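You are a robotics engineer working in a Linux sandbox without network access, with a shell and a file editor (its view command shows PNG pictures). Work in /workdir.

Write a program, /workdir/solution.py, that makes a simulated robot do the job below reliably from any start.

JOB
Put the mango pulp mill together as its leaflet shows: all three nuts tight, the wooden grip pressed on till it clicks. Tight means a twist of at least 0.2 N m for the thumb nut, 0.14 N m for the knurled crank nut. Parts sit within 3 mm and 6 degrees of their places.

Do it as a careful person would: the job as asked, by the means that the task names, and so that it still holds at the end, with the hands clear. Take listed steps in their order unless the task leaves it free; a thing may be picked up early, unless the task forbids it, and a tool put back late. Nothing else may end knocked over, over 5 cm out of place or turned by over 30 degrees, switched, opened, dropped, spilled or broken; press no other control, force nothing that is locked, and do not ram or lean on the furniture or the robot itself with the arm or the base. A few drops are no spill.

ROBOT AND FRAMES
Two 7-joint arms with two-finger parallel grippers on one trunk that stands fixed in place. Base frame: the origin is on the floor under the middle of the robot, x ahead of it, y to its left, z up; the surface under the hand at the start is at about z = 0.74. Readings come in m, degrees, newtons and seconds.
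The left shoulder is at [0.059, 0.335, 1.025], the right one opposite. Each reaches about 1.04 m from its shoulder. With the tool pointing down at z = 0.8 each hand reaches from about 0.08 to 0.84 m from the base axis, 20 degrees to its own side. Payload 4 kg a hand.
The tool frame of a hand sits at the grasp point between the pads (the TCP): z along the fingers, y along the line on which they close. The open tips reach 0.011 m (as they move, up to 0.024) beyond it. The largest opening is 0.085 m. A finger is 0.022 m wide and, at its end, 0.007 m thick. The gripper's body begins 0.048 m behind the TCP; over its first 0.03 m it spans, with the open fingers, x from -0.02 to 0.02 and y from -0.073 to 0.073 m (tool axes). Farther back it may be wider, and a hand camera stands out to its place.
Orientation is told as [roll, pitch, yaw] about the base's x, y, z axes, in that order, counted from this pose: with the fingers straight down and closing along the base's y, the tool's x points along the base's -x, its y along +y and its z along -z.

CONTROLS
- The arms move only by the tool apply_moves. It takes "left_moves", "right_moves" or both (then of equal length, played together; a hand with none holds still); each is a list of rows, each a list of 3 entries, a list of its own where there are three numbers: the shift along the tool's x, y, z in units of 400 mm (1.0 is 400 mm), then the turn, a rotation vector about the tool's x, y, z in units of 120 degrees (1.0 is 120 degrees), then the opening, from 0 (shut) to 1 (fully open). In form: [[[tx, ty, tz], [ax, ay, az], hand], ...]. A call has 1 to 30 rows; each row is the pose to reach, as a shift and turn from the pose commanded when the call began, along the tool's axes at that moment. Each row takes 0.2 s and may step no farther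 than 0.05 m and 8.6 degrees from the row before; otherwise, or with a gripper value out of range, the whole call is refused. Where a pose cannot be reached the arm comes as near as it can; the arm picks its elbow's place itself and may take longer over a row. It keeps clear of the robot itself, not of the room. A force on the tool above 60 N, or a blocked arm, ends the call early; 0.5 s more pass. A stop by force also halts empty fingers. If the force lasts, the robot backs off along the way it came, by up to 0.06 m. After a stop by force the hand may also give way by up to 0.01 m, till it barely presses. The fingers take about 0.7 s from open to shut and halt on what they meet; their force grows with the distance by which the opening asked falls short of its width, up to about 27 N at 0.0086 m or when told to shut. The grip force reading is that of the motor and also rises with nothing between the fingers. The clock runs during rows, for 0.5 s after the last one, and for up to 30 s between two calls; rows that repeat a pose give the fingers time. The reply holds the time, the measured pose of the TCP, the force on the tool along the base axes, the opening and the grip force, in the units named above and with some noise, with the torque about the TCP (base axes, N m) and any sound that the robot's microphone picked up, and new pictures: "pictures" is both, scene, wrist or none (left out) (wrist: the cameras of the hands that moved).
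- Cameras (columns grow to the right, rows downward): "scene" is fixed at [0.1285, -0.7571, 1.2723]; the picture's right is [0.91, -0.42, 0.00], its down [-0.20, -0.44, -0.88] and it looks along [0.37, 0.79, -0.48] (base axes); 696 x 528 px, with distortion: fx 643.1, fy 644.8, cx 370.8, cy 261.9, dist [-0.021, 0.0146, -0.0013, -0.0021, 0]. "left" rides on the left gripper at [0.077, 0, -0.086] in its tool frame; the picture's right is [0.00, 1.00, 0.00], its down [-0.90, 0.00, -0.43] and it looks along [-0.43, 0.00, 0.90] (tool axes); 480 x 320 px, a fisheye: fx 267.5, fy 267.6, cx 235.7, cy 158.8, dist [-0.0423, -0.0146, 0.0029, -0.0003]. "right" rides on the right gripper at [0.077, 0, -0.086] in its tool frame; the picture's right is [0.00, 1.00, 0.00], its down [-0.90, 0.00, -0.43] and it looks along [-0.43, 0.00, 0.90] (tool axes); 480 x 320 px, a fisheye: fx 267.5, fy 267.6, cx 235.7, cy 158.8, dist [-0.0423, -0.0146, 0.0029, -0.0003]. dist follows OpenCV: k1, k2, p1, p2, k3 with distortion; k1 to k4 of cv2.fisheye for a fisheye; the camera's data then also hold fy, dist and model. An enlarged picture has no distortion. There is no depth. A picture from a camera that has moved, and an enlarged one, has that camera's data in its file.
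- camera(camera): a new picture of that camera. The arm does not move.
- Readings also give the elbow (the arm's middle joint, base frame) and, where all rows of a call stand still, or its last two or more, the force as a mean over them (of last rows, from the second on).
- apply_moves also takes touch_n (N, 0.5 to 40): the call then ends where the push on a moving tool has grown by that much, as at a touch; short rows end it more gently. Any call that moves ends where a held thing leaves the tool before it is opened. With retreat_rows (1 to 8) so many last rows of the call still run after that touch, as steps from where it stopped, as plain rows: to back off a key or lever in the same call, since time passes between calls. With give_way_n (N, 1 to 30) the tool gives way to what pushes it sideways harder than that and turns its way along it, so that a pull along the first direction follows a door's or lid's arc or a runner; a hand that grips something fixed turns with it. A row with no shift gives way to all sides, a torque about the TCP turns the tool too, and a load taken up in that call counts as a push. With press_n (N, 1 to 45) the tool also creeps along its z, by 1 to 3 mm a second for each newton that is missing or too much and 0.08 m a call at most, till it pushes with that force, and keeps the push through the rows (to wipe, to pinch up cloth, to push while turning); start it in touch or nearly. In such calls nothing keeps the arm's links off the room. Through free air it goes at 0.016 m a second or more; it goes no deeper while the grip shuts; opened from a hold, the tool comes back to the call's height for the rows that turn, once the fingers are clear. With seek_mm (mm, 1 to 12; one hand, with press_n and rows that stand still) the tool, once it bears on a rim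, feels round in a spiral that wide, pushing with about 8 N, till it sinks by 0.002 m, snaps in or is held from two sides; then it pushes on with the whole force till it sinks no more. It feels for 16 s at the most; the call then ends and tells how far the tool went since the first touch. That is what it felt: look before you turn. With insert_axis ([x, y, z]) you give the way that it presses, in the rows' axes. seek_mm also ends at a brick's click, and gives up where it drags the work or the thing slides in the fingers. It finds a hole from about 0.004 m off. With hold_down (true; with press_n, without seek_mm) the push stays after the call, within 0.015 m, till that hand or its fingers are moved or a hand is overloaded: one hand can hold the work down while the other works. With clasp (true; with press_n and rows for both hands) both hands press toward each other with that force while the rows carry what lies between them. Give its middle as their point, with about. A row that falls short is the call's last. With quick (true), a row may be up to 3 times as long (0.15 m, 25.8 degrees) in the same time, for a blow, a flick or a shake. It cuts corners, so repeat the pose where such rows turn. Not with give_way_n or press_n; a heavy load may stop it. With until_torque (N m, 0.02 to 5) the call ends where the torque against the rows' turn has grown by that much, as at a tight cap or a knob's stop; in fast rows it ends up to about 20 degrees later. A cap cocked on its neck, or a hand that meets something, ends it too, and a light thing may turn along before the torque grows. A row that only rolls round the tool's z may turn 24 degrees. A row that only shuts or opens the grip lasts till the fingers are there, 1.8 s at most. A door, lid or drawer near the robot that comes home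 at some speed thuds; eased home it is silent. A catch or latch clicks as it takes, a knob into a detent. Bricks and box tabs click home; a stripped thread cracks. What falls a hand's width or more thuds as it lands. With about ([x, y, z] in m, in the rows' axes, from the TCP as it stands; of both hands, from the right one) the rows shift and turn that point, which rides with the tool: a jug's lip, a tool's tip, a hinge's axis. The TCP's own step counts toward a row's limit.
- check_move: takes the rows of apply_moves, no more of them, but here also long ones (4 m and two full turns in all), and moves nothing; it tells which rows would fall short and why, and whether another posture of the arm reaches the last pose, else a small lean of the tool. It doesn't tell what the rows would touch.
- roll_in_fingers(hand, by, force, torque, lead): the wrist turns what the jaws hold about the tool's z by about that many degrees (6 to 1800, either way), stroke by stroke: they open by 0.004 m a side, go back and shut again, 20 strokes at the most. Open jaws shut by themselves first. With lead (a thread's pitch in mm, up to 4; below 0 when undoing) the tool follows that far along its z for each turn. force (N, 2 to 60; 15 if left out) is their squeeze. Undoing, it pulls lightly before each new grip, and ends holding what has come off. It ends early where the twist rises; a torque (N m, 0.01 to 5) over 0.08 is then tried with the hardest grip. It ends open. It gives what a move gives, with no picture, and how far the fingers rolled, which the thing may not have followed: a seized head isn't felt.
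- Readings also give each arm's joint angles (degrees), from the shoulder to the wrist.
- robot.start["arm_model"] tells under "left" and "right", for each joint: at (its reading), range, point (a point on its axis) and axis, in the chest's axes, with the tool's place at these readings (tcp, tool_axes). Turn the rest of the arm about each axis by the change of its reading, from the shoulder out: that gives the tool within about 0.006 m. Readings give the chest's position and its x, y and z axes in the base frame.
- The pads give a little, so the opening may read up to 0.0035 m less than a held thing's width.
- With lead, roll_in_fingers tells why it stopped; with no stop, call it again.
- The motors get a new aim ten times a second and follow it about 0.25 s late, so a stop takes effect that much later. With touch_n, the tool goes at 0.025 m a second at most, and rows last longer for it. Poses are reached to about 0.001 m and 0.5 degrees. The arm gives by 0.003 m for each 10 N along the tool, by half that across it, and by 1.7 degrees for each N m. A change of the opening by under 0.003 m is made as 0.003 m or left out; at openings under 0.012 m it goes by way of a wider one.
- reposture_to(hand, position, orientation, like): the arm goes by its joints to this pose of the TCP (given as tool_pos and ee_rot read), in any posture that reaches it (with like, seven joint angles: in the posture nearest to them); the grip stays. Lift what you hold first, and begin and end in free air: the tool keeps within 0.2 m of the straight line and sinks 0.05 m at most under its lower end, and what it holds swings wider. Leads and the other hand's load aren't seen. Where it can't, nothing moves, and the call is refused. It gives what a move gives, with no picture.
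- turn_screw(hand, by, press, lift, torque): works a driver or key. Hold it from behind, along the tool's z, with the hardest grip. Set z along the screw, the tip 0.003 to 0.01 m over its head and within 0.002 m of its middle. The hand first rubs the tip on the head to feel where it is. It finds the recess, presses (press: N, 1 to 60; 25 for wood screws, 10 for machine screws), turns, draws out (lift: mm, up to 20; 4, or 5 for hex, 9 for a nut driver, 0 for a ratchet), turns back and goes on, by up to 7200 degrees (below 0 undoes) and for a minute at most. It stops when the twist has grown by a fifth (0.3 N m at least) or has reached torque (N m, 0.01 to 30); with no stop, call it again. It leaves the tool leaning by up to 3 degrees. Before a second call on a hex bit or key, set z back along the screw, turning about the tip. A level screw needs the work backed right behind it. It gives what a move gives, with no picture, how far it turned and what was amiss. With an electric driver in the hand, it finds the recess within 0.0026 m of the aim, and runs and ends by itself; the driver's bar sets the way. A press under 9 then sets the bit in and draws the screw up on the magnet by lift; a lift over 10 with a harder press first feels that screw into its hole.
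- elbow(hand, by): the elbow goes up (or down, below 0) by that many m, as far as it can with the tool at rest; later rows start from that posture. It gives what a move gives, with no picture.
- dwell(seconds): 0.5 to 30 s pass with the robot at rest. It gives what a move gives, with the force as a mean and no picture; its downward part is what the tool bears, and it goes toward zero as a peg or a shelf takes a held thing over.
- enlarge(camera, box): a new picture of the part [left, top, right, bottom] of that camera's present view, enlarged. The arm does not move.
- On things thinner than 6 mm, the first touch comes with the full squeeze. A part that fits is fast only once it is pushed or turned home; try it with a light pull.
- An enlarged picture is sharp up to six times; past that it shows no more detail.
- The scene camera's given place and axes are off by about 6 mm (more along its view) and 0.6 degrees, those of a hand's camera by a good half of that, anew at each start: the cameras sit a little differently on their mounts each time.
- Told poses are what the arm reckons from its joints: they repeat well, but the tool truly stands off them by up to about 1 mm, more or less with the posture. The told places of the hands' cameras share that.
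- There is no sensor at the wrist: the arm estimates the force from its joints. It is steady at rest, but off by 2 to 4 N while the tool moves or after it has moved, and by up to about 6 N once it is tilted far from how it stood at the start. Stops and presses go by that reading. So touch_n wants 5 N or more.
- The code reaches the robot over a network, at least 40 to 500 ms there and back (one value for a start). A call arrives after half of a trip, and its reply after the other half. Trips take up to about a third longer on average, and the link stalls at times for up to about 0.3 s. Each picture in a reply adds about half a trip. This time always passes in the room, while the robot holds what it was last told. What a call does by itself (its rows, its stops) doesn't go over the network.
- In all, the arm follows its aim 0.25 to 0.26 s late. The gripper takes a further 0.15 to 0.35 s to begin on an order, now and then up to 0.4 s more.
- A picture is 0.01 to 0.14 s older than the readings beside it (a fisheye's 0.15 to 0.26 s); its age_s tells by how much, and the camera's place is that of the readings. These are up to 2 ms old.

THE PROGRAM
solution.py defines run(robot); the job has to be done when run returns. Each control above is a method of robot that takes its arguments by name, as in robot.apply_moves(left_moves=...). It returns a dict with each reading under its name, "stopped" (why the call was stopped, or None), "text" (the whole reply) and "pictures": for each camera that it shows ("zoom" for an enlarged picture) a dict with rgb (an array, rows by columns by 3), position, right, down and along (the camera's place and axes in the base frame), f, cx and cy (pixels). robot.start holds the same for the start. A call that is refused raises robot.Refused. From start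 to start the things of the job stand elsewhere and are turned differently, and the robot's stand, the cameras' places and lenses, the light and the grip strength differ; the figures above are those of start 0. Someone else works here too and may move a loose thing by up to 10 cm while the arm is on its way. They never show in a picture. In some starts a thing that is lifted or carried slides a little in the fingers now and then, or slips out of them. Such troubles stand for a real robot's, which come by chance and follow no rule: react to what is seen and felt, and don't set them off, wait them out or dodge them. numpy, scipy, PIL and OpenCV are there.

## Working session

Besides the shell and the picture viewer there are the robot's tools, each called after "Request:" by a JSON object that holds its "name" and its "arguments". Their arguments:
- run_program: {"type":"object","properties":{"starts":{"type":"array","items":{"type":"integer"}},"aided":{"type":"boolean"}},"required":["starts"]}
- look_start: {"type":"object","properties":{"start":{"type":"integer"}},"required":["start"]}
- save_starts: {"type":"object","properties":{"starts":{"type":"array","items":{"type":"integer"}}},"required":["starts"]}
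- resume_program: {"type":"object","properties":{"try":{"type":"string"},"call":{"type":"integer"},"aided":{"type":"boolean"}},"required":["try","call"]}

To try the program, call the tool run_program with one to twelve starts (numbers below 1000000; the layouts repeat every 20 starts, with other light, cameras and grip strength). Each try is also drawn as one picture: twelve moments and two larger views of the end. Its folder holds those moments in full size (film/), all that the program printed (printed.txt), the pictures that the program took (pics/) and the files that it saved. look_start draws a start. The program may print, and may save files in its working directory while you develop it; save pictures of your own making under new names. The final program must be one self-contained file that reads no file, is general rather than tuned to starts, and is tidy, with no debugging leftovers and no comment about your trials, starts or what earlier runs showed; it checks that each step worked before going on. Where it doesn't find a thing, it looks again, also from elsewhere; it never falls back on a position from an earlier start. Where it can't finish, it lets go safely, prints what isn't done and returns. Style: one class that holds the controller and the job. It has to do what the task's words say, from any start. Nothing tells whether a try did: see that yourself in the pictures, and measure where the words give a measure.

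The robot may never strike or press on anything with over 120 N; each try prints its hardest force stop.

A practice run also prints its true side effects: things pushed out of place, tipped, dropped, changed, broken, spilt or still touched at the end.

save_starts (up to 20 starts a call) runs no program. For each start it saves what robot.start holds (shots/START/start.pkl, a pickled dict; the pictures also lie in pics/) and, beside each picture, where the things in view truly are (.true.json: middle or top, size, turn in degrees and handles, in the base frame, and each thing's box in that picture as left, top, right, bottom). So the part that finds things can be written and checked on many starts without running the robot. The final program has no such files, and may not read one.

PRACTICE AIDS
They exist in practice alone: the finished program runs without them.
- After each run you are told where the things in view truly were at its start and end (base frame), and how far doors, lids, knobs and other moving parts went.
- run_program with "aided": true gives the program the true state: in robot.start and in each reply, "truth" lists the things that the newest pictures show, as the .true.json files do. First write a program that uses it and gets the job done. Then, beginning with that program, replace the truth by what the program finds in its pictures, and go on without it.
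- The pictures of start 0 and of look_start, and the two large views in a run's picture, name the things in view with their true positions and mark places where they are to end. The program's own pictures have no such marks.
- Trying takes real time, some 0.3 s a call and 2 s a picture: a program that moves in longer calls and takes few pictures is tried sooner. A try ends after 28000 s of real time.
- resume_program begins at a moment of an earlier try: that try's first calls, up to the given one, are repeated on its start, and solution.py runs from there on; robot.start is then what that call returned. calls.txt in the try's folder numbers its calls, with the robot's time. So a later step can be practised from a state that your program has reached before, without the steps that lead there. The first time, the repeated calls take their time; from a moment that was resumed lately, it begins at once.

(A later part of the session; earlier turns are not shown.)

```bash
cd /workdir; cat src/a_geom.py src/b_parts.py
```

```text
"""Puts the mango pulp mill together as its leaflet shows.

Lengths are in mm and angles in degrees, except where the robot is spoken to.
Every part is found by fitting the edges of a solid model of it to a hand camera's picture.
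"""
import cv2
import numpy as np
from scipy.optimize import least_squares
from scipy.spatial.transform import Rotation

UP = np.array([0.0, 0.0, 1.0])
FINGERS_DOWN = np.diag([-1.0, 1.0, -1.0])


def wrap(angle, period=360.0):
    return (angle + period / 2) % period - period / 2


def unit(v):
    return v / (np.linalg.norm(v, axis=-1, keepdims=True) + 1e-12)


def polar(radius, angle, z=0.0):
    return np.array([radius * np.cos(np.radians(angle)), radius * np.sin(np.radians(angle)), z])


class Pose:
    """A rigid placement: axes R (columns) and origin p."""

    def __init__(self, p=(0, 0, 0), R=None):
        self.p = np.array(p, float)
        self.R = np.eye(3) if R is None else np.array(R, float)

    @staticmethod
    def upright(p, yaw=0.0):
        return Pose(p, Rotation.from_euler('z', yaw, degrees=True).as_matrix())

    @staticmethod
    def tool(p, yaw=0.0, pitch=0.0, roll=0.0):
        """A tool pose, its angles counted as the robot tells them."""
        return Pose(p, Rotation.from_euler('xyz', [roll, pitch, yaw], degrees=True).as_matrix() @ FINGERS_DOWN)

    def __matmul__(self, other):
        return Pose(self(other.p), self.R @ other.R)

    def __call__(self, points):
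        return np.asarray(points, float) @ self.R.T + self.p

    def inv(self):
        return Pose(-self.p @ self.R, self.R.T)

    def shifted(self, by):
        return Pose(self.p + by, self.R)

    def nudged(self, q, pivot=(0, 0, 0)):
        """Shifted by q[:3] along, and turned by q[3:] about, its own axes through pivot."""
        turn = Rotation.from_rotvec(q[3:6], degrees=True).as_matrix()
        return self @ Pose(np.add(q[:3], pivot) - turn @ pivot, turn)

    @property
    def yaw(self):
        """The heading of the y axis less a quarter turn, which serves for tools and parts alike."""
        return np.degrees(np.arctan2(-self.R[0, 1], self.R[1, 1]))

    @property
    def tilt(self):
        return np.degrees(np.arccos(min(1.0, abs(self.R[2, 2]))))


def in_polygon(u, v, polygon):
    inside = np.zeros(u.shape, bool)
    for (u0, v0), (u1, v1) in zip(polygon, np.roll(polygon, -1, 0)):
        if v0 != v1:
            inside ^= ((v0 > v) != (v1 > v)) & (u < u0 + (v - v0) * (u1 - u0) / (v1 - v0))
    return inside


def line_samples(a, b, outward, spacing=1.5, most=20):
    """Rows of point, tangent and outward direction along a straight edge."""
    a, b = np.asarray(a, float), np.asarray(b, float)
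    n = int(np.clip(round(np.linalg.norm(b - a) / spacing), 1, most))
    points = a + ((np.arange(n) + 0.5) / n)[:, None] * (b - a)
    return np.hstack([points, np.tile(np.r_[unit(b - a), unit(np.asarray(outward, float))], (n, 1))])


class Lathe:
    """A solid of revolution about a vertical axis; its (radius, z) profile runs anticlockwise."""

    def __init__(self, profile, at=(0, 0)):
        self.profile = np.array(profile, float)
        self.at = np.array([*at, 0.0])
        reach, heights = self.profile[:, 0].max(), self.profile[:, 1]
        self.low = self.at + [-reach, -reach, heights.min()]
        self.high = self.at + [reach, reach, heights.max()]

    def holds(self, points):
        points = points - self.at
        return in_polygon(np.hypot(points[:, 0], points[:, 1]), points[:, 2], self.profile)

    def edges(self, eye):
        """Samples of the outlines and sharp creases that face the eye."""
        eye = eye - self.at
        step = np.roll(self.profile, -1, 0) - self.profile
        normals = unit(np.c_[step[:, 1], -step[:, 0]])
        rows = []
        for i, (r, z) in enumerate(self.profile):
            if r > 0:
                angle = np.linspace(0, 2 * np.pi, int(np.clip(r * 4, 20, 72)), endpoint=False)
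                radial = np.c_[np.cos(angle), np.sin(angle), 0 * angle]
                points = r * radial + z * UP
                faces = [normals[k, 0] * radial + normals[k, 1] * UP for k in (i - 1, i)]
                front = [((eye - points) * face).sum(1) > 0 for face in faces]
                convex = step[i - 1, 0] * step[i, 1] > step[i - 1, 1] * step[i, 0]
                sharp = normals[i - 1] @ normals[i] < 0.75
                keep = (convex & (front[0] != front[1])) | (sharp & front[0] & front[1])
                rows.append(np.c_[points, np.cross(UP, radial), unit(faces[0] + faces[1])][keep])
            (dr, dz), (nr, nz) = step[i], normals[i]
            if dz > 0.5:
                cosine = (r + dr * (eye[2] - z) / dz) / (np.hypot(*eye[:2]) + 1e-9)
                for side in (-1, 1) if abs(cosine) < 1 else ():
                    radial = polar(1, np.degrees(np.arctan2(eye[1], eye[0]) + side * np.arccos(cosine)))
                    rows.append(line_samples(r * radial + z * UP, (r + dr) * radial + (z + dz) * UP,
                                             nr * radial + nz * UP))
        rows = np.vstack(rows)
        rows[:, :3] += self.at
        return rows


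class Prism:
    """A flat solid between two heights; its outline runs anticlockwise and its holes clockwise."""

    def __init__(self, outline, bottom, top, holes=()):
        self.loops = [np.array(loop, float) for loop in (outline, *holes)]
        self.low = np.r_[self.loops[0].min(0), bottom]
        self.high = np.r_[self.loops[0].max(0), top]

    def holds(self, points):
        return np.logical_xor.reduce([in_polygon(points[:, 0], points[:, 1], loop) for loop in self.loops])

    def edges(self, eye):
        rows = []
        bottom, top = self.low[2], self.high[2]
        for loop in self.loops:
            ahead = np.roll(loop, -1, 0)
            normals = unit(np.c_[(ahead - loop)[:, 1], (loop - ahead)[:, 0], np.zeros(len(loop))])
            front = ((eye[:2] - loop) * normals[:, :2]).sum(1) > 0
            for i, (a, b) in enumerate(zip(loop, ahead)):
                for z, way in ((top, 1), (bottom, -1)):
                    if front[i] or (eye[2] - z) * way > 0:
                        rows.append(line_samples([*a, z], [*b, z], normals[i] + way * UP, most=30))
                if front[i] != front[i - 1] and loop is self.loops[0]:
                    rows.append(line_samples([*a, bottom], [*a, top], normals[i] + normals[i - 1]))
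        return np.vstack(rows)


def box(x0, x1, y0, y1, z0, z1, yaw=0.0):
    corners = Pose.upright((0, 0, 0), yaw)([(x0, y0, 0), (x1, y0, 0), (x1, y1, 0), (x0, y1, 0)])
    return Prism(corners[:, :2], z0, z1)


def hole(x, radius, corners=20, phase=0.0):
    return [polar(radius, phase - 360 * k / corners)[:2] + (x, 0) for k in range(corners)]


def is_hidden(points, eye, bodies):
    """Which points are hidden from the eye by bodies, a list of (solids, pose)."""
    steps = np.r_[np.arange(0.8, 20, 1.2), np.arange(20, 190, 2.5)]
    ahead = points[:, None] + steps[:, None] * unit(eye - points)[:, None]
    clear = steps < np.linalg.norm(eye - points, axis=1)[:, None] - 25
    hidden = np.zeros(len(points), bool)
    for solids, pose in bodies:
        local = pose.inv()(ahead)
        for solid in solids:
            rows, columns = np.nonzero(clear & (local > solid.low).all(2) & (local < solid.high).all(2))
            hidden[rows[solid.holds(local[rows, columns])]] = True
    return hidden


def visible_edges(solids, pose, eye, others=()):
    """Edge samples of solids at pose, in their own frame, that neither they nor others hide."""
    rows = np.vstack([solid.edges(pose.inv()(eye)) for solid in solids])
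    return rows[~is_hidden(pose(rows[:, :3] + 0.35 * rows[:, 6:]), eye, [(solids, pose), *others])]


def tip_reach(opening):
    """How far the fingertips stand beyond the TCP at this opening."""
    return -30.4 + 0.97 * np.sqrt(57.15 ** 2 - (opening / 2 - 5) ** 2)


def gripper_solids(opening):
    tip, half = tip_reach(opening), opening / 2
    solids = [box(-16, 16, -38, 38, -120, -49)]
    for side in (-1, 1):
        for x, y0, y1, z0, z1 in ((12, -0.6, 9, tip - 38, tip + 0.8), (9, 6, 15, tip - 38, tip - 6),
                                  (15, 1, 24, tip - 50, tip - 36), (21, 2, 40, -120, tip - 50)):
            solids.append(box(-x, x, *sorted((side * (half + y0), side * (half + y1))), z0, z1))
    return solids


def clearance(tool, opening, points):
    """The least gap between the hand, with its camera and wrist, and some points."""
    local = tool.inv()(points)
    solids = gripper_solids(opening) + [box(-58, 98, -25, 25, -300, -64), box(-45, 45, -45, 45, -300, -85)]
    return min(np.linalg.norm(local - np.clip(local, solid.low, solid.high), axis=1).min() for solid in solids)


def outline_points(bodies, eye):
    return np.vstack([pose(solid.edges(pose.inv()(eye))[:, :3]) for solids, pose in bodies for solid in solids])


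def gripper_outline(opening):
    """Edge samples of the open pads and the palm as the hand's own camera sees them, in the tool frame."""
    tip, rows = tip_reach(opening), []
    for s in (-1, 1):
        y = s * opening / 2
        for a, b, outward, spacing in (((-11, y, tip - 33), (-11, y, tip - 6), (-1, 0, 0), 1.7),
                                       ((-6, y, tip), (6, y, tip), UP, 1.5),
                                       ((9.86, y + s * 1.3, tip - 2), (9.86, y + s * 5.2, tip - 2), UP, 0.5),
                                       ((14.29, s * 8.3, -50.44), (14.29, s * 13.5, -50.44), UP, 0.5),
                                       ((14.29, s * 1.3, -52.08), (14.29, s * 6.2, -50.74), UP, 0.5),
                                       ((14.29, s * 14.43, -51), (14.29, s * 14.43, -52.3), (0, s, 0), 0.2)):
            rows.append(line_samples(a, b, outward, spacing))
    return np.vstack(rows)


class View:
    """An undistorted picture, the pose of the camera that took it, and the gripper that shows in it."""

    def __init__(self, picture, camera, tool, opening):
        self.rgb = picture['rgb'].astype(np.float32)
        self.f, self.centre = picture['f'], np.array([picture['cx'], picture['cy']])
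        self.camera, self.tool = camera, tool
        self.gripper = (gripper_solids(opening), tool)
        self.smooth = {}

    def project(self, points):
        v = (points - self.camera.p) @ self.camera.R
        return v[..., :2] / np.maximum(v[..., 2:], 1) * self.f + self.centre

    def on_plane(self, pixels, z):
        rays = np.concatenate([(pixels - self.centre) / self.f, np.ones_like(pixels[..., :1])], -1) @ self.camera.R.T
        return self.camera.p + rays * (z - self.camera.p[2]) / np.minimum(rays[..., 2:], -0.05)

    def along_sight(self, point, rise):
        """The shift that raises a point by rise and leaves it at its pixel."""
        sight = point - self.camera.p
        return sight * rise / sight[2]

    def shows(self, pixels, margin=3):
        return (pixels > margin).all(-1) & (pixels < np.array(self.rgb.shape[1::-1]) - 1 - margin).all(-1)

    def scale(self, point):
        """Pixels for each mm at this point."""
        return self.f / max(20.0, (point - self.camera.p) @ self.camera.R[:, 2])

    def colours(self, pixels, blur=0.8):
        if blur not in self.smooth:
            self.smooth[blur] = cv2.GaussianBlur(self.rgb, (0, 0), blur)
        flat = pixels.reshape(-1, 2).astype(np.float32)
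        padded = np.resize(flat, (len(flat) // 1024 + 1, 1024, 2)) if len(flat) else np.zeros((1, 1, 2), np.float32)
        found = cv2.remap(self.smooth[blur], padded, None, cv2.INTER_LINEAR, borderMode=cv2.BORDER_REPLICATE)
        return found.reshape(-1, 3)[:len(flat)].reshape(*pixels.shape[:-1], 3)

    def lay(self, rows, pose):
        """Pixels of edge samples, and the edges' outward normals there."""
        pixels = self.project(pose(rows[:, :3]))
        along = unit(self.project(pose(rows[:, :3] + 0.1 * rows[:, 3:6])) - pixels)
        normals = np.c_[-along[:, 1], along[:, 0]]
        outward = self.project(pose(rows[:, :3] + 0.1 * rows[:, 6:])) - pixels
        return pixels, normals * np.where((outward * normals).sum(1) < 0, -1, 1)[:, None]

    def contrast(self, pixels, normals, gap):
        """How clearly an edge runs across normals at these pixels, from 0 to 1."""
        blur = round(max(0.8, gap * 0.6), 1)
        across = np.c_[-normals[..., 1], normals[..., 0]]
        a, b, c, d = (self.colours(pixels + gap * way, blur) for way in (normals, -normals, across, -across))
        step = np.abs(a - b).mean(-1) - 0.7 * np.abs(c - d).mean(-1)
        return np.tanh(np.maximum(step, 0) / (0.1 * (a + b).mean(-1) + 3)) * self.shows(pixels)

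    def nearest_edges(self, pixels, normals, reach):
        """Offsets along normals of the likeliest edge within reach of each pixel, and its weight."""
        offsets = np.arange(-np.ceil(reach) - 1, np.ceil(reach) + 1.1, 0.5)
        along = np.c_[-normals[:, 1], normals[:, 0]]
        line = pixels[:, None] + offsets[:, None] * normals[:, None]
        profile = np.mean([self.colours(line + k * along[:, None]) for k in (-1.5, 0, 1.5)], 0)
        slope = np.linalg.norm(profile[:, 2:] - profile[:, :-2], axis=2)
        slope /= 0.02 * profile.mean((1, 2))[:, None] + 1.2
        before, here, after = slope[:, :-2], slope[:, 1:-1], slope[:, 2:]
        offsets = offsets[2:-2]
        merit = (here >= before) * (here > after) * (here > 1) * here ** 0.7 * np.exp(-(offsets / reach) ** 2)
        rows, best = np.arange(len(pixels)), merit.argmax(1)
        a, b, c = before[rows, best], here[rows, best], after[rows, best]
        found = offsets[best] + 0.25 * (a - c) / np.minimum(a - 2 * b + c, -1e-6)
        weight = (merit[rows, best] > 0) * np.minimum(1, b / 4) * self.shows(pixels)
        return np.clip(found, -reach - 1, reach + 1), weight


class Fit:
    """A fitted pose; support is the share of the model's visible edges that the picture bears out."""

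    def __init__(self, pose, support, count):
        self.pose, self.support, self.count = pose, support, count


def edge_score(view, solids, pose, others=()):
    """How clearly the edges of solids at pose show in the view, within about a mm."""
    rows = visible_edges(solids, pose, view.camera.p, [view.gripper, *others])
    return view.contrast(*view.lay(rows, pose), max(1.2, view.scale(pose.p))).sum() / (len(rows) + 1)


def slide_search(view, solids, pose, span, others=(), axes=(0, 1), turns=(0.0,)):
    """The pose within span along its own axes, and turned by one of turns, whose edges match best."""
    scale = view.scale(pose.p)
    step = max(span / 14, 1.2 / scale)
    ticks = np.arange(-np.floor(span / step), np.floor(span / step) + 1) * step
    shifts = np.zeros((len(ticks) ** len(axes), 3))
    shifts[:, axes] = np.stack(np.meshgrid(*[ticks] * len(axes)), -1).reshape(-1, len(axes))
    best = (-1.0, pose)
    for turn in turns:
        turned = pose.nudged([0, 0, 0, 0, 0, turn])
        rows = visible_edges(solids, turned, view.camera.p, [view.gripper, *others])
        rows = rows[view.shows(view.project(turned(rows[:, :3])))]
        if len(rows) < 8:
            continue
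        rows = rows[::len(rows) // 160 + 1]
        normals = np.tile(view.lay(rows, turned)[1], (len(shifts), 1))
        pixels = view.project(turned(rows[:, :3]) + (shifts @ pose.R.T)[:, None]).reshape(-1, 2)
        score = view.contrast(pixels, normals, max(1.2, 0.6 * step * scale)).reshape(len(shifts), -1).mean(1)
        if score.max() > best[0]:
            best = (score.max(), turned.shifted(pose.R @ shifts[score.argmax()]))
    return best[1]


def fit_edges(views, solids, pose, spread, others=(), pivot=(0, 0, 0), reaches=(1.6, 1.0, 0.6, 0.4), prior=None):
    """Fits solids to the edges in views, starting from pose.

    spread tells how far each of the three shifts and three turns may differ from prior; 0 fixes it.
    """
    prior = prior or pose
    free = np.array(spread) > 0
    stiffness = 4 / np.array(spread, float)[free] ** 2
    offset = prior.inv() @ pose
    q = np.r_[offset(pivot) - pivot, Rotation.from_matrix(offset.R).as_rotvec(degrees=True)]

    def misses(values):
        at = prior.nudged(values, pivot)
        return np.concatenate([((view.project(at(points)) - found) * normals).sum(1) / tolerance
                               for view, points, found, normals, tolerance in matches])

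    for reach in reaches:
        matches, weights = [], np.zeros(0)
        for view in views:
            rows = visible_edges(solids, pose, view.camera.p, [view.gripper, *others])
            rows = rows[view.shows(view.project(pose(rows[:, :3])))]
            if len(rows):
                pixels, normals = view.lay(rows, pose)
                width = max(2.0, reach * view.scale(pose(rows[:, :3].mean(0))))
                offsets, weight = view.nearest_edges(pixels, normals, width)
                matches.append((view, rows[:, :3], pixels + offsets[:, None] * normals, normals, 0.35 * width))
                weights = np.r_[weights, weight]
        if not matches:
            return Fit(pose, 0.0, 0)
        miss = misses(q)
        slopes = np.array([(misses(q + 0.01 * way) - miss) / 0.01 for way in np.eye(6)])[free]
        for _ in range(8):
            pulls = slopes * weights / (1 + miss ** 2)
            step = -np.linalg.solve(pulls @ slopes.T + np.diag(stiffness), pulls @ miss + stiffness * q[free])
            q[free] += step
            miss = miss + step @ slopes
        pose = prior.nudged(q, pivot)
    return Fit(pose, np.mean((np.abs(miss) < 1.8) & (weights > 0.25)), len(miss))


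# The parts, each with its foot at z = 0, and the heights at which they sit in the stand.
TABLE, TRAY = 740.0, 744.0
POST_X, POST_TOP, STUD_TOP = 80.0, 165.0, 184.0
CUP_SEAT, HOPPER_SEAT, SIEVE_SEAT, PADDLE_SEAT = 14.0, 79.1, 109.6, 113.9
BRIDGE_TOP, CRANK_SEAT, CRANK_TOP = 173.0, 180.0, 189.0
HUB_TOP, SHOULDER, SHAFT_TOP = 26.5, 66.0, 86.0
PIN_X, PIN_LENGTH, COUNTERBORE = 50.0, 21.0, 5.0
LEFT, RIGHT = 'left', 'right'
SIDE = {LEFT: 1, RIGHT: -1}


def stud(bottom, top, at=(0, 0)):
    return Lathe([(0, bottom), (2.8, bottom), (2.8, top - 1.2), (1.9, top), (0, top)], at)


def mirrored(half):
    return half + [(x, -y) for x, y in half[::-1]]


def green(r, g, b):
    return np.clip((g / (r + 4) - 1.15) * 5, 0, 1) * np.clip((g / (b + 1) - 0.85) * 8, 0, 1)


def red(r, g, b):
    return np.clip((r / (g + 4) - 1.5) * 3, 0, 1) * np.clip((b / (g + 1) - 0.6) * 6, 0, 1)


def brass(r, g, b):
    return np.clip((g / (b + 4) - 1.7) * 2, 0, 1) * np.clip((g / (r + 1) - 0.62) * 10, 0, 1)


def brown(r, g, b):
    return np.clip((r / (g + 2) - 1.1) * 6, 0, 1) * np.clip((r / (b + 2) - 1.1) * 4, 0, 1)


def black(r, g, b):
    return np.clip((105 - np.maximum(r, g)) / 25, 0, 1) * np.clip((1.4 - np.maximum(r, g) / (np.minimum(r, b) + 3)) * 6, 0, 1)


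def grey(r, g, b):
    return np.clip((1.45 - np.maximum(r, g) / (np.minimum(r, b) + 3)) * 4, 0, 1) * np.clip((g - 25) / 25, 0, 1)


class Part:
    """What a part looks like and how it is held.

    face is the height of the outline by which it is first spotted, colour rates a pixel as its own,
    and period is the turn after which it looks the same (0 for a round part). The hand's fingertips
    meet it at pinch, where it is width wide and its wall leans by lean.
    """

    def __init__(self, name, solids, face, colour, hand, pinch, width, period=0, lean=0.0, rest=TRAY):
        self.name, self.solids, self.face, self.colour, self.period = name, solids, face, colour, period
        self.hand, self.pinch, self.width, self.lean, self.rest = hand, np.array(pinch, float), width, lean, rest
        self.height = max(solid.high[2] for solid in solids)
        self.radius = max(np.abs(np.r_[solid.low[:2], solid.high[:2]]).max() for solid in solids)

    def grasp(self, pose, yaw):
        """The tool's pose that pinches the part at pose from above."""
        tips = Pose.upright(pose.p, pose.yaw if self is CRANK else yaw)(self.pinch)
        return Pose.tool(tips, yaw, 0, self.lean).nudged([0, 0, -tip_reach(self.width), 0, 0, 0])


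STAND = Part('stand', [
    box(-99.3, 99.3, -59.3, 59.3, 6, 13.7), Lathe([(28.3, 14), (30.3, 14), (30.3, 19), (28.3, 19)]),
    Lathe([(47.3, 99), (56, 99), (56, 107), (47.3, 107)]),
    *(Lathe([(0, 22), (7.4, 22), (7.4, POST_TOP), (0, POST_TOP)], (x, 0)) for x in (-POST_X, POST_X)),
    *(stud(POST_TOP, STUD_TOP, (x, 0)) for x in (-POST_X, POST_X))],
    13.7, green, None, (0, 51.6, 94), 8.7, period=180, rest=TABLE)
CUP = Part('cup', [Lathe([(0, 0), (25.9, 0), (29, 58), (25.9, 58), (23, 3), (0, 3)])],
           58, grey, LEFT, (0, 0, 48), 57.6)
HOPPER = Part('hopper', [Lathe([(14, 0), (17, 0), (46, 19), (46, 27), (52, 27), (49.4, 39), (55, 70), (51.8, 70),
                                (44.9, 32), (44.9, 30.5), (39, 30.5), (39, 20)])],
              70, grey, LEFT, (0, 50.2, 52), 4.4, lean=-10)
SIEVE = Part('sieve', [Lathe([(0, 0), (43.9, 0), (43.9, 3), (10, 3), (10, 17), (5.8, 17), (4, 14.5), (4, 3), (0, 3)])],
             3, grey, LEFT, (0, 0, 5.5), 19.8)
PADDLE = Part('paddle', [
    Lathe([(0, 0), (1.5, 0), (3.6, 3), (3.6, 17), (12.9, 17), (12.9, HUB_TOP), (6, HUB_TOP), (6, SHOULDER - 0.7),
           (5.3, SHOULDER), (0, SHOULDER)]),
    Prism(hole(0, 4.65, 6, 30)[::-1], SHOULDER, 73.8), stud(73.8, SHAFT_TOP),
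    *(box(12.3, 39.8, -1.9, 1.9, 0, 24.5, 120 * k) for k in range(3))],
    24.5, red, LEFT, (0, 0, 36), 12, period=120)
SLEEVE = Part('sleeve', [Lathe([(6.6, 0), (11, 0), (11, 23), (7.8, 23), (6.6, 21)])],
              23, black, RIGHT, (0, 0, 8), 22)
BRIDGE = Part('bridge', [Prism(mirrored([(-95, -14), (95, -14)]), 0, 8,
                               [hole(-POST_X, 3.7), hole(0, 6.9), hole(POST_X, 3.7)])],
              8, green, RIGHT, (0, 0, 0.8), 28, period=180, rest=TRAY + 24)
THUMB_NUT = Part('thumb nut', [Lathe([(0, 0), (13.15, 0), (13.15, 11.4), (12.9, 14.4), (7, 17.5), (0, 18)])],
                 14.4, brass, RIGHT, (0, 0, 3), 26.6)
CRANK = Part('crank', [
    Prism(mirrored([(-11, -5), (-10.3, -8), (-8.2, -10.2), (-5, -11), (11, -11), (53.5, -8.3), (57, -7), (59.3, -4.3),
                    (60, -1.5)]), 0, 9, [hole(0, 5.04, 6, 30)]),
    Lathe([(0, 9), (4, 9), (4, 29), (3, 30), (0, 30)], (PIN_X, 0))],
    9, grey, RIGHT, (2, 0, 1.5), 23, period=360)
CRANK_NUT = Part('crank nut', [Lathe([(0, 0), (10.4, 0), (10.4, 13.7), (6, 16.5), (0, 17)])],
                 13.7, black, RIGHT, (0, 0, 3), 21.8)
GRIP = Part('grip', [Lathe([(0, 0), (9.1, 0), (13.45, 22.5), (13.2, 29.4), (7, 33.5), (0, 34)])],
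            29.4, brown, RIGHT, (0, 0, 14), 26.8)
PARTS = [CUP, HOPPER, SIEVE, PADDLE, SLEEVE, BRIDGE, THUMB_NUT, THUMB_NUT, CRANK, CRANK_NUT, GRIP]
LOOK_ALIKE = [SLEEVE, CRANK_NUT, GRIP]
STUD_END = [stud(-10, 0)]


def spot(view, part, taken=(), most=4):
    """The likeliest places of part on the table in a wide view, best first; taken lists bodies to pass over."""
    cell, height = max(1.5, part.radius / 30), part.rest + part.face
    rows, columns = view.rgb.shape[:2]
    frame = view.on_plane(np.array([(0, 0), (0, rows), (columns, 0), (columns, rows)]), height)
    xs, ys = (np.arange(max(frame[:, k].min(), low), min(frame[:, k].max(), high), cell)
              for k, (low, high) in enumerate(((150, 900), (-650, 650))))
    pixels = view.project(np.stack([*np.meshgrid(xs, ys), np.full((len(ys), len(xs)), height)], -1))
    image = view.colours(pixels, max(0.5, round(0.4 * cell * view.scale(view.on_plane(view.centre, TABLE)), 1)))
    usable = view.shows(pixels)
    for solids, pose in taken:
        corners = np.vstack([np.stack(np.meshgrid(*zip(s.low, s.high)), -1).reshape(-1, 3) for s in solids])
        outline = (view.on_plane(view.project(pose(corners)), height)[:, :2] - (xs[0], ys[0])) / cell
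        usable &= cv2.fillConvexPoly(np.zeros(usable.shape, np.uint8), cv2.convexHull(outline.astype(np.int32)), 1) == 0
    gx, gy = (cv2.Sobel(image, cv2.CV_32F, *order, scale=1 / 8) for order in ((1, 0), (0, 1)))
    field = np.stack([(gx * gx - gy * gy).sum(2), (2 * gx * gy).sum(2)], -1)
    strength = (np.linalg.norm(field, axis=2) + 1e-6) ** 0.5
    field *= (usable * np.tanh(strength / (0.04 * image.mean(2) + 2)) / strength ** 2)[..., None].astype(np.float32)
    tint = (part.colour(*np.moveaxis(image, 2, 0)) * usable).astype(np.float32)

    edges = np.vstack([solid.edges(1e5 * UP) for solid in part.solids])
    edges = edges[(np.abs(edges[:, 2] - part.face) < 2.5) & (np.abs(edges[:, 5]) < 0.1)]
    half = int(np.linalg.norm(edges[:, :2], axis=1).max() / cell) + 2
    ticks = np.arange(-half, half + 1) * cell
    patch = np.stack([*np.meshgrid(ticks, ticks), np.full((len(ticks),) * 2, part.face - 1.0)], -1).reshape(-1, 3)
    best, best_yaw = np.zeros(usable.shape, np.float32), np.zeros(usable.shape, np.float32)
    for yaw in np.arange(0, part.period or 1, np.degrees(2 / half)):
        turn = Pose.upright((0, 0, 0), yaw)
        column, row = np.round(turn(edges[:, :3])[:, :2] / cell).astype(int).T + half
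        double = 2 * (np.arctan2(edges[:, 4], edges[:, 3]) + np.radians(yaw + 90))
        score = 0
        for k, wave in enumerate((np.cos, np.sin)):
            kernel = np.zeros((len(ticks),) * 2, np.float32)
            np.add.at(kernel, (row, column), wave(double) / len(edges))
            score = score + cv2.filter2D(field[..., k], -1, kernel, borderType=cv2.BORDER_CONSTANT)
        local = turn.inv()(patch)
        body = np.any([s.holds(local) & (s.low[2] < part.face - 1 < s.high[2]) for s in part.solids], 0)
        kernel = (body / body.sum()).reshape(len(ticks), -1).astype(np.float32)
        score = score * cv2.filter2D(tint, -1, kernel, borderType=cv2.BORDER_CONSTANT)
        best_yaw[score > best] = yaw
        best = np.maximum(best, score)
    places, least = [], max(0.1, 0.4 * best.max())
    while len(places) < most and best.max() > least:
        row, column = np.unravel_index(best.argmax(), best.shape)
        places.append(Pose.upright((xs[column], ys[row], part.rest), best_yaw[row, column]))
        cv2.circle(best, (int(column), int(row)), int(max(18, part.radius / 2) / cell), 0, -1)
    return places


def lettering(view, stand, bodies):
    """How much more white shows on the plate by the stand's -y edge than by its +y edge."""
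    strip = np.stack(np.meshgrid(np.arange(-35, 36), np.arange(45, 53), [14.0]), -1).reshape(-1, 3)
    white = []
    for side in (-1, 1):
        points = stand(strip * [1, side, 1])
        pixels = view.project(points)
        seen = view.shows(pixels) & ~is_hidden(points, view.camera.p, [view.gripper, *bodies])
        r, g, _ = view.colours(pixels[seen]).T
        white.append(np.mean(r > 0.8 * g) - 0.12 if len(r) > 60 else 0.0)
    return white[0] - white[1]
```

```bash
cd /workdir; cat src/c_eyes.py; cat dev/dbg.py; cat build.sh
```

```text
def camera_pose(picture):
    """The camera's pose as a picture tells it."""
    u, _, v = np.linalg.svd(np.array([picture['right'], picture['down'], picture['along']]).T)
    return Pose(np.array(picture['position']) * 1000, u @ v)


def fit_mount(picture, mount, opening):
    """Where a hand camera truly sits on its tool, from a picture of the open gripper; mount is the told place."""
    view = View(picture, mount, Pose(), opening)
    rows = gripper_outline(opening)
    pixels, normals = view.lay(rows, Pose())
    shifts = np.stack(np.meshgrid(*[np.arange(-8, 8.1, 0.8)] * 3), -1).reshape(-1, 3)
    trial = view.project(rows[::2, :3] - shifts[:, None])
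    outside, inside = (view.colours(trial + way * normals[::2], 1.5).mean(-1) + 3 for way in (4, -4))
    q = np.r_[shifts[np.tanh(2 * np.log(outside / inside)).mean(1).argmax()] @ mount.R, np.zeros(4)]

    def misses(values):
        view.camera = mount.nudged(values)
        return ((view.project(rows[:, :3]) - found) * normals).sum(1) + values[6]

    for reach in (8, 5, 3, 2.5):
        view.camera = mount.nudged(q)
        pixels, normals = view.lay(rows, Pose())
        offsets = np.arange(-reach - 0.5, reach + 0.6, 0.25)
        profile = view.colours(pixels[:, None] + offsets[:, None] * normals[:, None]).mean(-1)
        rise = np.maximum(profile[:, 4:] - profile[:, :-4], 0) + 1e-3
        peak = np.maximum(rise - 0.6 * rise.max(1, keepdims=True), 0)
        found = pixels + (peak @ offsets[2:-2] / peak.sum(1))[:, None] * normals
        weight = np.minimum(1, rise.max(1) / 8)
        q = least_squares(lambda v: np.r_[misses(v) * weight / 0.3, v / [3, 3, 3, 0.35, 0.35, 0.35, 0.15]], q, loss='soft_l1').x
    return Fit(mount.nudged(q), np.mean((np.abs(misses(q)) < 0.8) & (weight > 0.4)), len(rows))


# ======== development only ========
import pickle, time, traceback
_LOG=open('log.txt','w'); _N=[0,0]; _JOB=[None]
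def log(*a):
    _LOG.write(' '.join(str(np.round(x,2).tolist()) if isinstance(x,(np.ndarray,float)) else str(x) for x in a)+'\n'); _LOG.flush()
def ps(P):
    e=Rotation.from_matrix(P.R if P.R[2,2]>0 else P.R@FINGERS_DOWN).as_euler('xyz',degrees=True)
    return '(%.1f %.1f %.1f | %.1f %.1f %.1f)'%(*P.p,*e)
_call=MillJob.call
def _c(self,control,**k):
    _JOB[0]=self; _N[0]+=1; r=_call(self,control,**k)
    if r.get('truth'): self.truth=r['truth']
    if control in('enlarge','camera') or 'left_tool_pos' not in r: return r
    for h in ([k['hand']] if 'hand' in k else [h for h in SIDE if h+'_moves' in k] or [RIGHT]):
        extra=[l for l in r['text'].split('\n') if not l.startswith(('clock','left_','right_','chest')) and 'joints allow a turn' not in l]
        extra=[l.replace('the force on the tool changed by as much as was asked; the commanded pose now lies on the row\'s line, as far along as the tool got','TOUCH') for l in extra]
        o={a:b for a,b in k.items() if a not in('left_moves','right_moves','pictures','hand')}
        if 'heard' in r['text']: extra.append('KEY '+repr(r.get('heard')))
        log(f"  #{_N[0]} t{r['clock']:.0f} {h[0]} {control[:5]}",o or '',ps(self.tool(h)),'F',r[h+'_contact_force'],'Mz',r[h+'_moment'][2],'w %.1f'%self.width(h),'j67 %.0f %.0f'%tuple(r[h+'_joint angles'][5:]),'el %.0f %.0f %.0f'%tuple(1000*np.array(r[h+'_elbow'])),*extra)
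    return r
MillJob.call=_c
_fit=fit_edges
def overlay(v,solids,pose,others):
    im=(255*(v.rgb/255)**.8).astype(np.uint8).copy(); rows=visible_edges(solids,pose,v.camera.p,[v.gripper,*others])
    for u in v.project(pose(rows[:,:3])): cv2.circle(im,tuple(int(round(a*16)) for a in np.clip(u,-999,999)),10,(255,0,255),-1,cv2.LINE_AA,4)
    return im
def _nm(solids): return next((p.name for p in [STAND]+PARTS if p.solids is solids),'stud')
def fit_edges(views,solids,pose,spread,others=(),**k):
    r=_fit(views,solids,pose,spread,others,**k); _N[1]+=1; name=_nm(solids); v=views[-1]
    log(f'  FIT{_N[1]} {name}',ps(r.pose),'d',r.pose.p-(k.get('prior') or pose).p,'sup %.2f n %d'%(r.support,r.count))
    im=overlay(v,solids,r.pose,others); cv2.putText(im,f'{_N[1]} {name} {r.support:.2f}',(4,16),0,.55,(255,255,0),1,cv2.LINE_AA)
    cv2.imwrite(f'fit{_N[1]:03d}.jpg',im[:,:,::-1],[1,85])
    pickle.dump(dict(views=[(cv2.imencode('.jpg',v.rgb.astype(np.uint8),[1,97])[1],v.f,v.centre,v.camera.p,v.camera.R,v.tool.p,v.tool.R,v.width)],name=name,pose=(r.pose.p,r.pose.R),start=(pose.p,pose.R),
        others=[(_nm(s),q.p,q.R) for s,q in others],spread=spread,truth=getattr(_JOB[0],'truth',None)),open(f'fit{_N[1]:03d}.pkl','wb'))
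    return r
_spot=spot
def spot(v,part,*a,**k):
    r=_spot(v,part,*a,**k); log('  SPOT',part.name,*['(%.0f %.0f %.0f)'%(*p.p[:2],p.yaw) for p in r])
    if not hasattr(v,'saved'):
        v.saved=1; cv2.imwrite(f'wide{_N[0]:04d}.jpg',v.rgb.astype(np.uint8)[:,:,::-1],[1,97]); pickle.dump((v.f,v.centre,v.camera.p,v.camera.R,v.tool.p,v.tool.R,v.width,getattr(_JOB[0],'truth',None)),open(f'wide{_N[0]:04d}.pkl','wb'))
    return r
_vi=View.__init__
def _v(self,picture,camera,tool,opening): _vi(self,picture,camera,tool,opening); self.width=opening
View.__init__=_v
def shot(job,name,cam='scene',X=None,size=200):
    if X is None: p=job.call('camera',camera=cam)['pictures'][cam]
    else:
        c=job.scene; v=camera_pose(c).inv()(X); u=v[:2]/v[2]*c['f']+[c['cx'],c['cy']]; w=size/2/v[2]*c['f']; H,W=c['rgb'].shape[:2]
        p=job.call('enlarge',camera='scene',box=[int(np.clip(u[0]-w*1.3,0,W-60)),int(np.clip(u[1]-w,0,H-50)),int(np.clip(u[0]+w*1.3,60,W)),int(np.clip(u[1]+w,50,H))])['pictures']['zoom']
    cv2.imwrite(name+'.jpg',p['rgb'][:,:,::-1])
def truth(job,*names):
    for t in getattr(job,'truth',None) or []:
        if not names or any(n in t['name'] for n in names): log('  TRUE',t['name'],t['centre'],'yaw',t['yaw'],'tilt',t['tilt'],t['foot_top_z'])
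def save_state(job,tag):
    d={k:v for k,v in job.__dict__.items() if k not in('robot','reading','truth')}
    class P(pickle.Pickler):
        def persistent_id(self,o):
            if isinstance(o,Part): return ('part',o.name)
            if isinstance(o,Pose): return ('pose',o.p.tolist(),o.R.tolist())
            if isinstance(o,np.ndarray) and o.ndim==3: return ('img',o.shape)
    with open(f'state_{_N[0]:04d}_{tag}.pkl','wb') as f: P(f,2).dump((_N,d))
    log('STATE',_N[0],tag)
def load_state(robot,blob):
    import io,base64
    parts={p.name:p for p in [STAND]+PARTS}
    class U(pickle.Unpickler):
        def persistent_load(self,t):
            return parts[t[1]] if t[0]=='part' else Pose(t[1],t[2]) if t[0]=='pose' else np.zeros(t[1],np.uint8)
    n,d=U(io.BytesIO(base64.b64decode(blob))).load(); _N[:]=n
    j=MillJob.__new__(MillJob); j.__dict__.update(d); j.robot=robot; j.reading=robot.start; _JOB[0]=j
    return j
_init=MillJob.__init__
def _i(self,robot):
    _init(self,robot); self.scene=robot.start['pictures']['scene']; _JOB[0]=self
MillJob.__init__=_i
def _wrap(name,after=None):
    f=getattr(MillJob,name)
    def g(self,*a,**k):
        log(name.upper(),*[getattr(x,'name',x) for x in a if isinstance(x,(Part,str))])
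        try: r=f(self,*a,**k)
        except Exception as e:
            if not hasattr(e,'told'):
                e.told=1; log('!!!',name,type(e).__name__,e)
                if not isinstance(e,Failed): log(traceback.format_exc())
                self.robot.dwell(seconds=1); _N[0]+=1; shot(self,f's_{_N[0]:04d}_trouble'); truth(self)
            raise
        if after: after(self,r,*a)
        return r
    setattr(MillJob,name,g)
def _held(j,r,hand,*a):
    p,h=j.held[hand]; log('  HELD',p.name,ps(h),'world',ps(j.tool(hand)@h)); truth(j,p.name.replace('crank nut','knurled'))
def _lower(j,r,hand,goal,slack): log('  END',r,j.tool(hand).p-goal.p)
def _step(j,r,*a):
    shot(j,f's_{_N[0]:04d}',X=j.stand([0,0,130]),size=300)
    if j.mounted: log('SEAT',j.mounted[-1][0].name,ps(j.mounted[-1][1]),'stand',ps(j.stand),'lett',float(j.lettering)); truth(j,'stand',j.mounted[-1][0].name.replace('crank nut','knurled'),*(['paddle','crank'] if len(j.mounted)>8 else []))
    save_state(j,str(len(j.mounted)))
for _n in ('take','survey','find_stand','leave','screw','clear_hands'): _wrap(_n)
_wrap('see_held',_held); _wrap('lower',_lower); _wrap('attempt',_step)
for _n in ('set_up_stand','mount_cup','mount_hopper','mount_sieve','mount_paddle','mount_sleeve','mount_bridge','mount_thumb_nut','mount_crank','mount_crank_nut','mount_grip','set_crank_along_bridge'): _wrap(_n)
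def rel(j,tag):
    shot(j,f's_{_N[0]:04d}_rel',X=j.stand([0,0,170]),size=200); T={t['name']:t for t in getattr(j,'truth',None) or []}
    y=lambda n:T[n]['yaw'] if n in T else np.nan
    log('REL',tag,'stand',y('pulp mill stand'),'crank',y('mill crank'),'paddle',y('mill paddle'),'nut',y('knurled crank nut'),'sieve',y('sieve disc'),'crank-paddle',wrap(y('mill crank')-y('mill paddle'),60),'nut-paddle',wrap(y('knurled crank nut')-y('mill paddle')))

def keep(j,v,tag):
    cv2.imwrite(f'k_{tag}.jpg',v.rgb.astype(np.uint8)[:,:,::-1],[1,97]); pickle.dump((v.f,v.centre,v.camera.p,v.camera.R,v.tool.p,v.tool.R,v.width,getattr(j,'truth',None)),open(f'k_{tag}.pkl','wb'))
#!/bin/bash
# usage: build.sh dev/x.py [state.pkl]
cd /workdir
cat src/[a-z]_*.py dev/dbg.py > solution.py
if [ -n "$2" ]; then echo "STATE='$(base64 -w0 $2)'" >> solution.py; else echo "STATE=None" >> solution.py; fi
cat $1 >> solution.py
python3 -m py_compile solution.py
```

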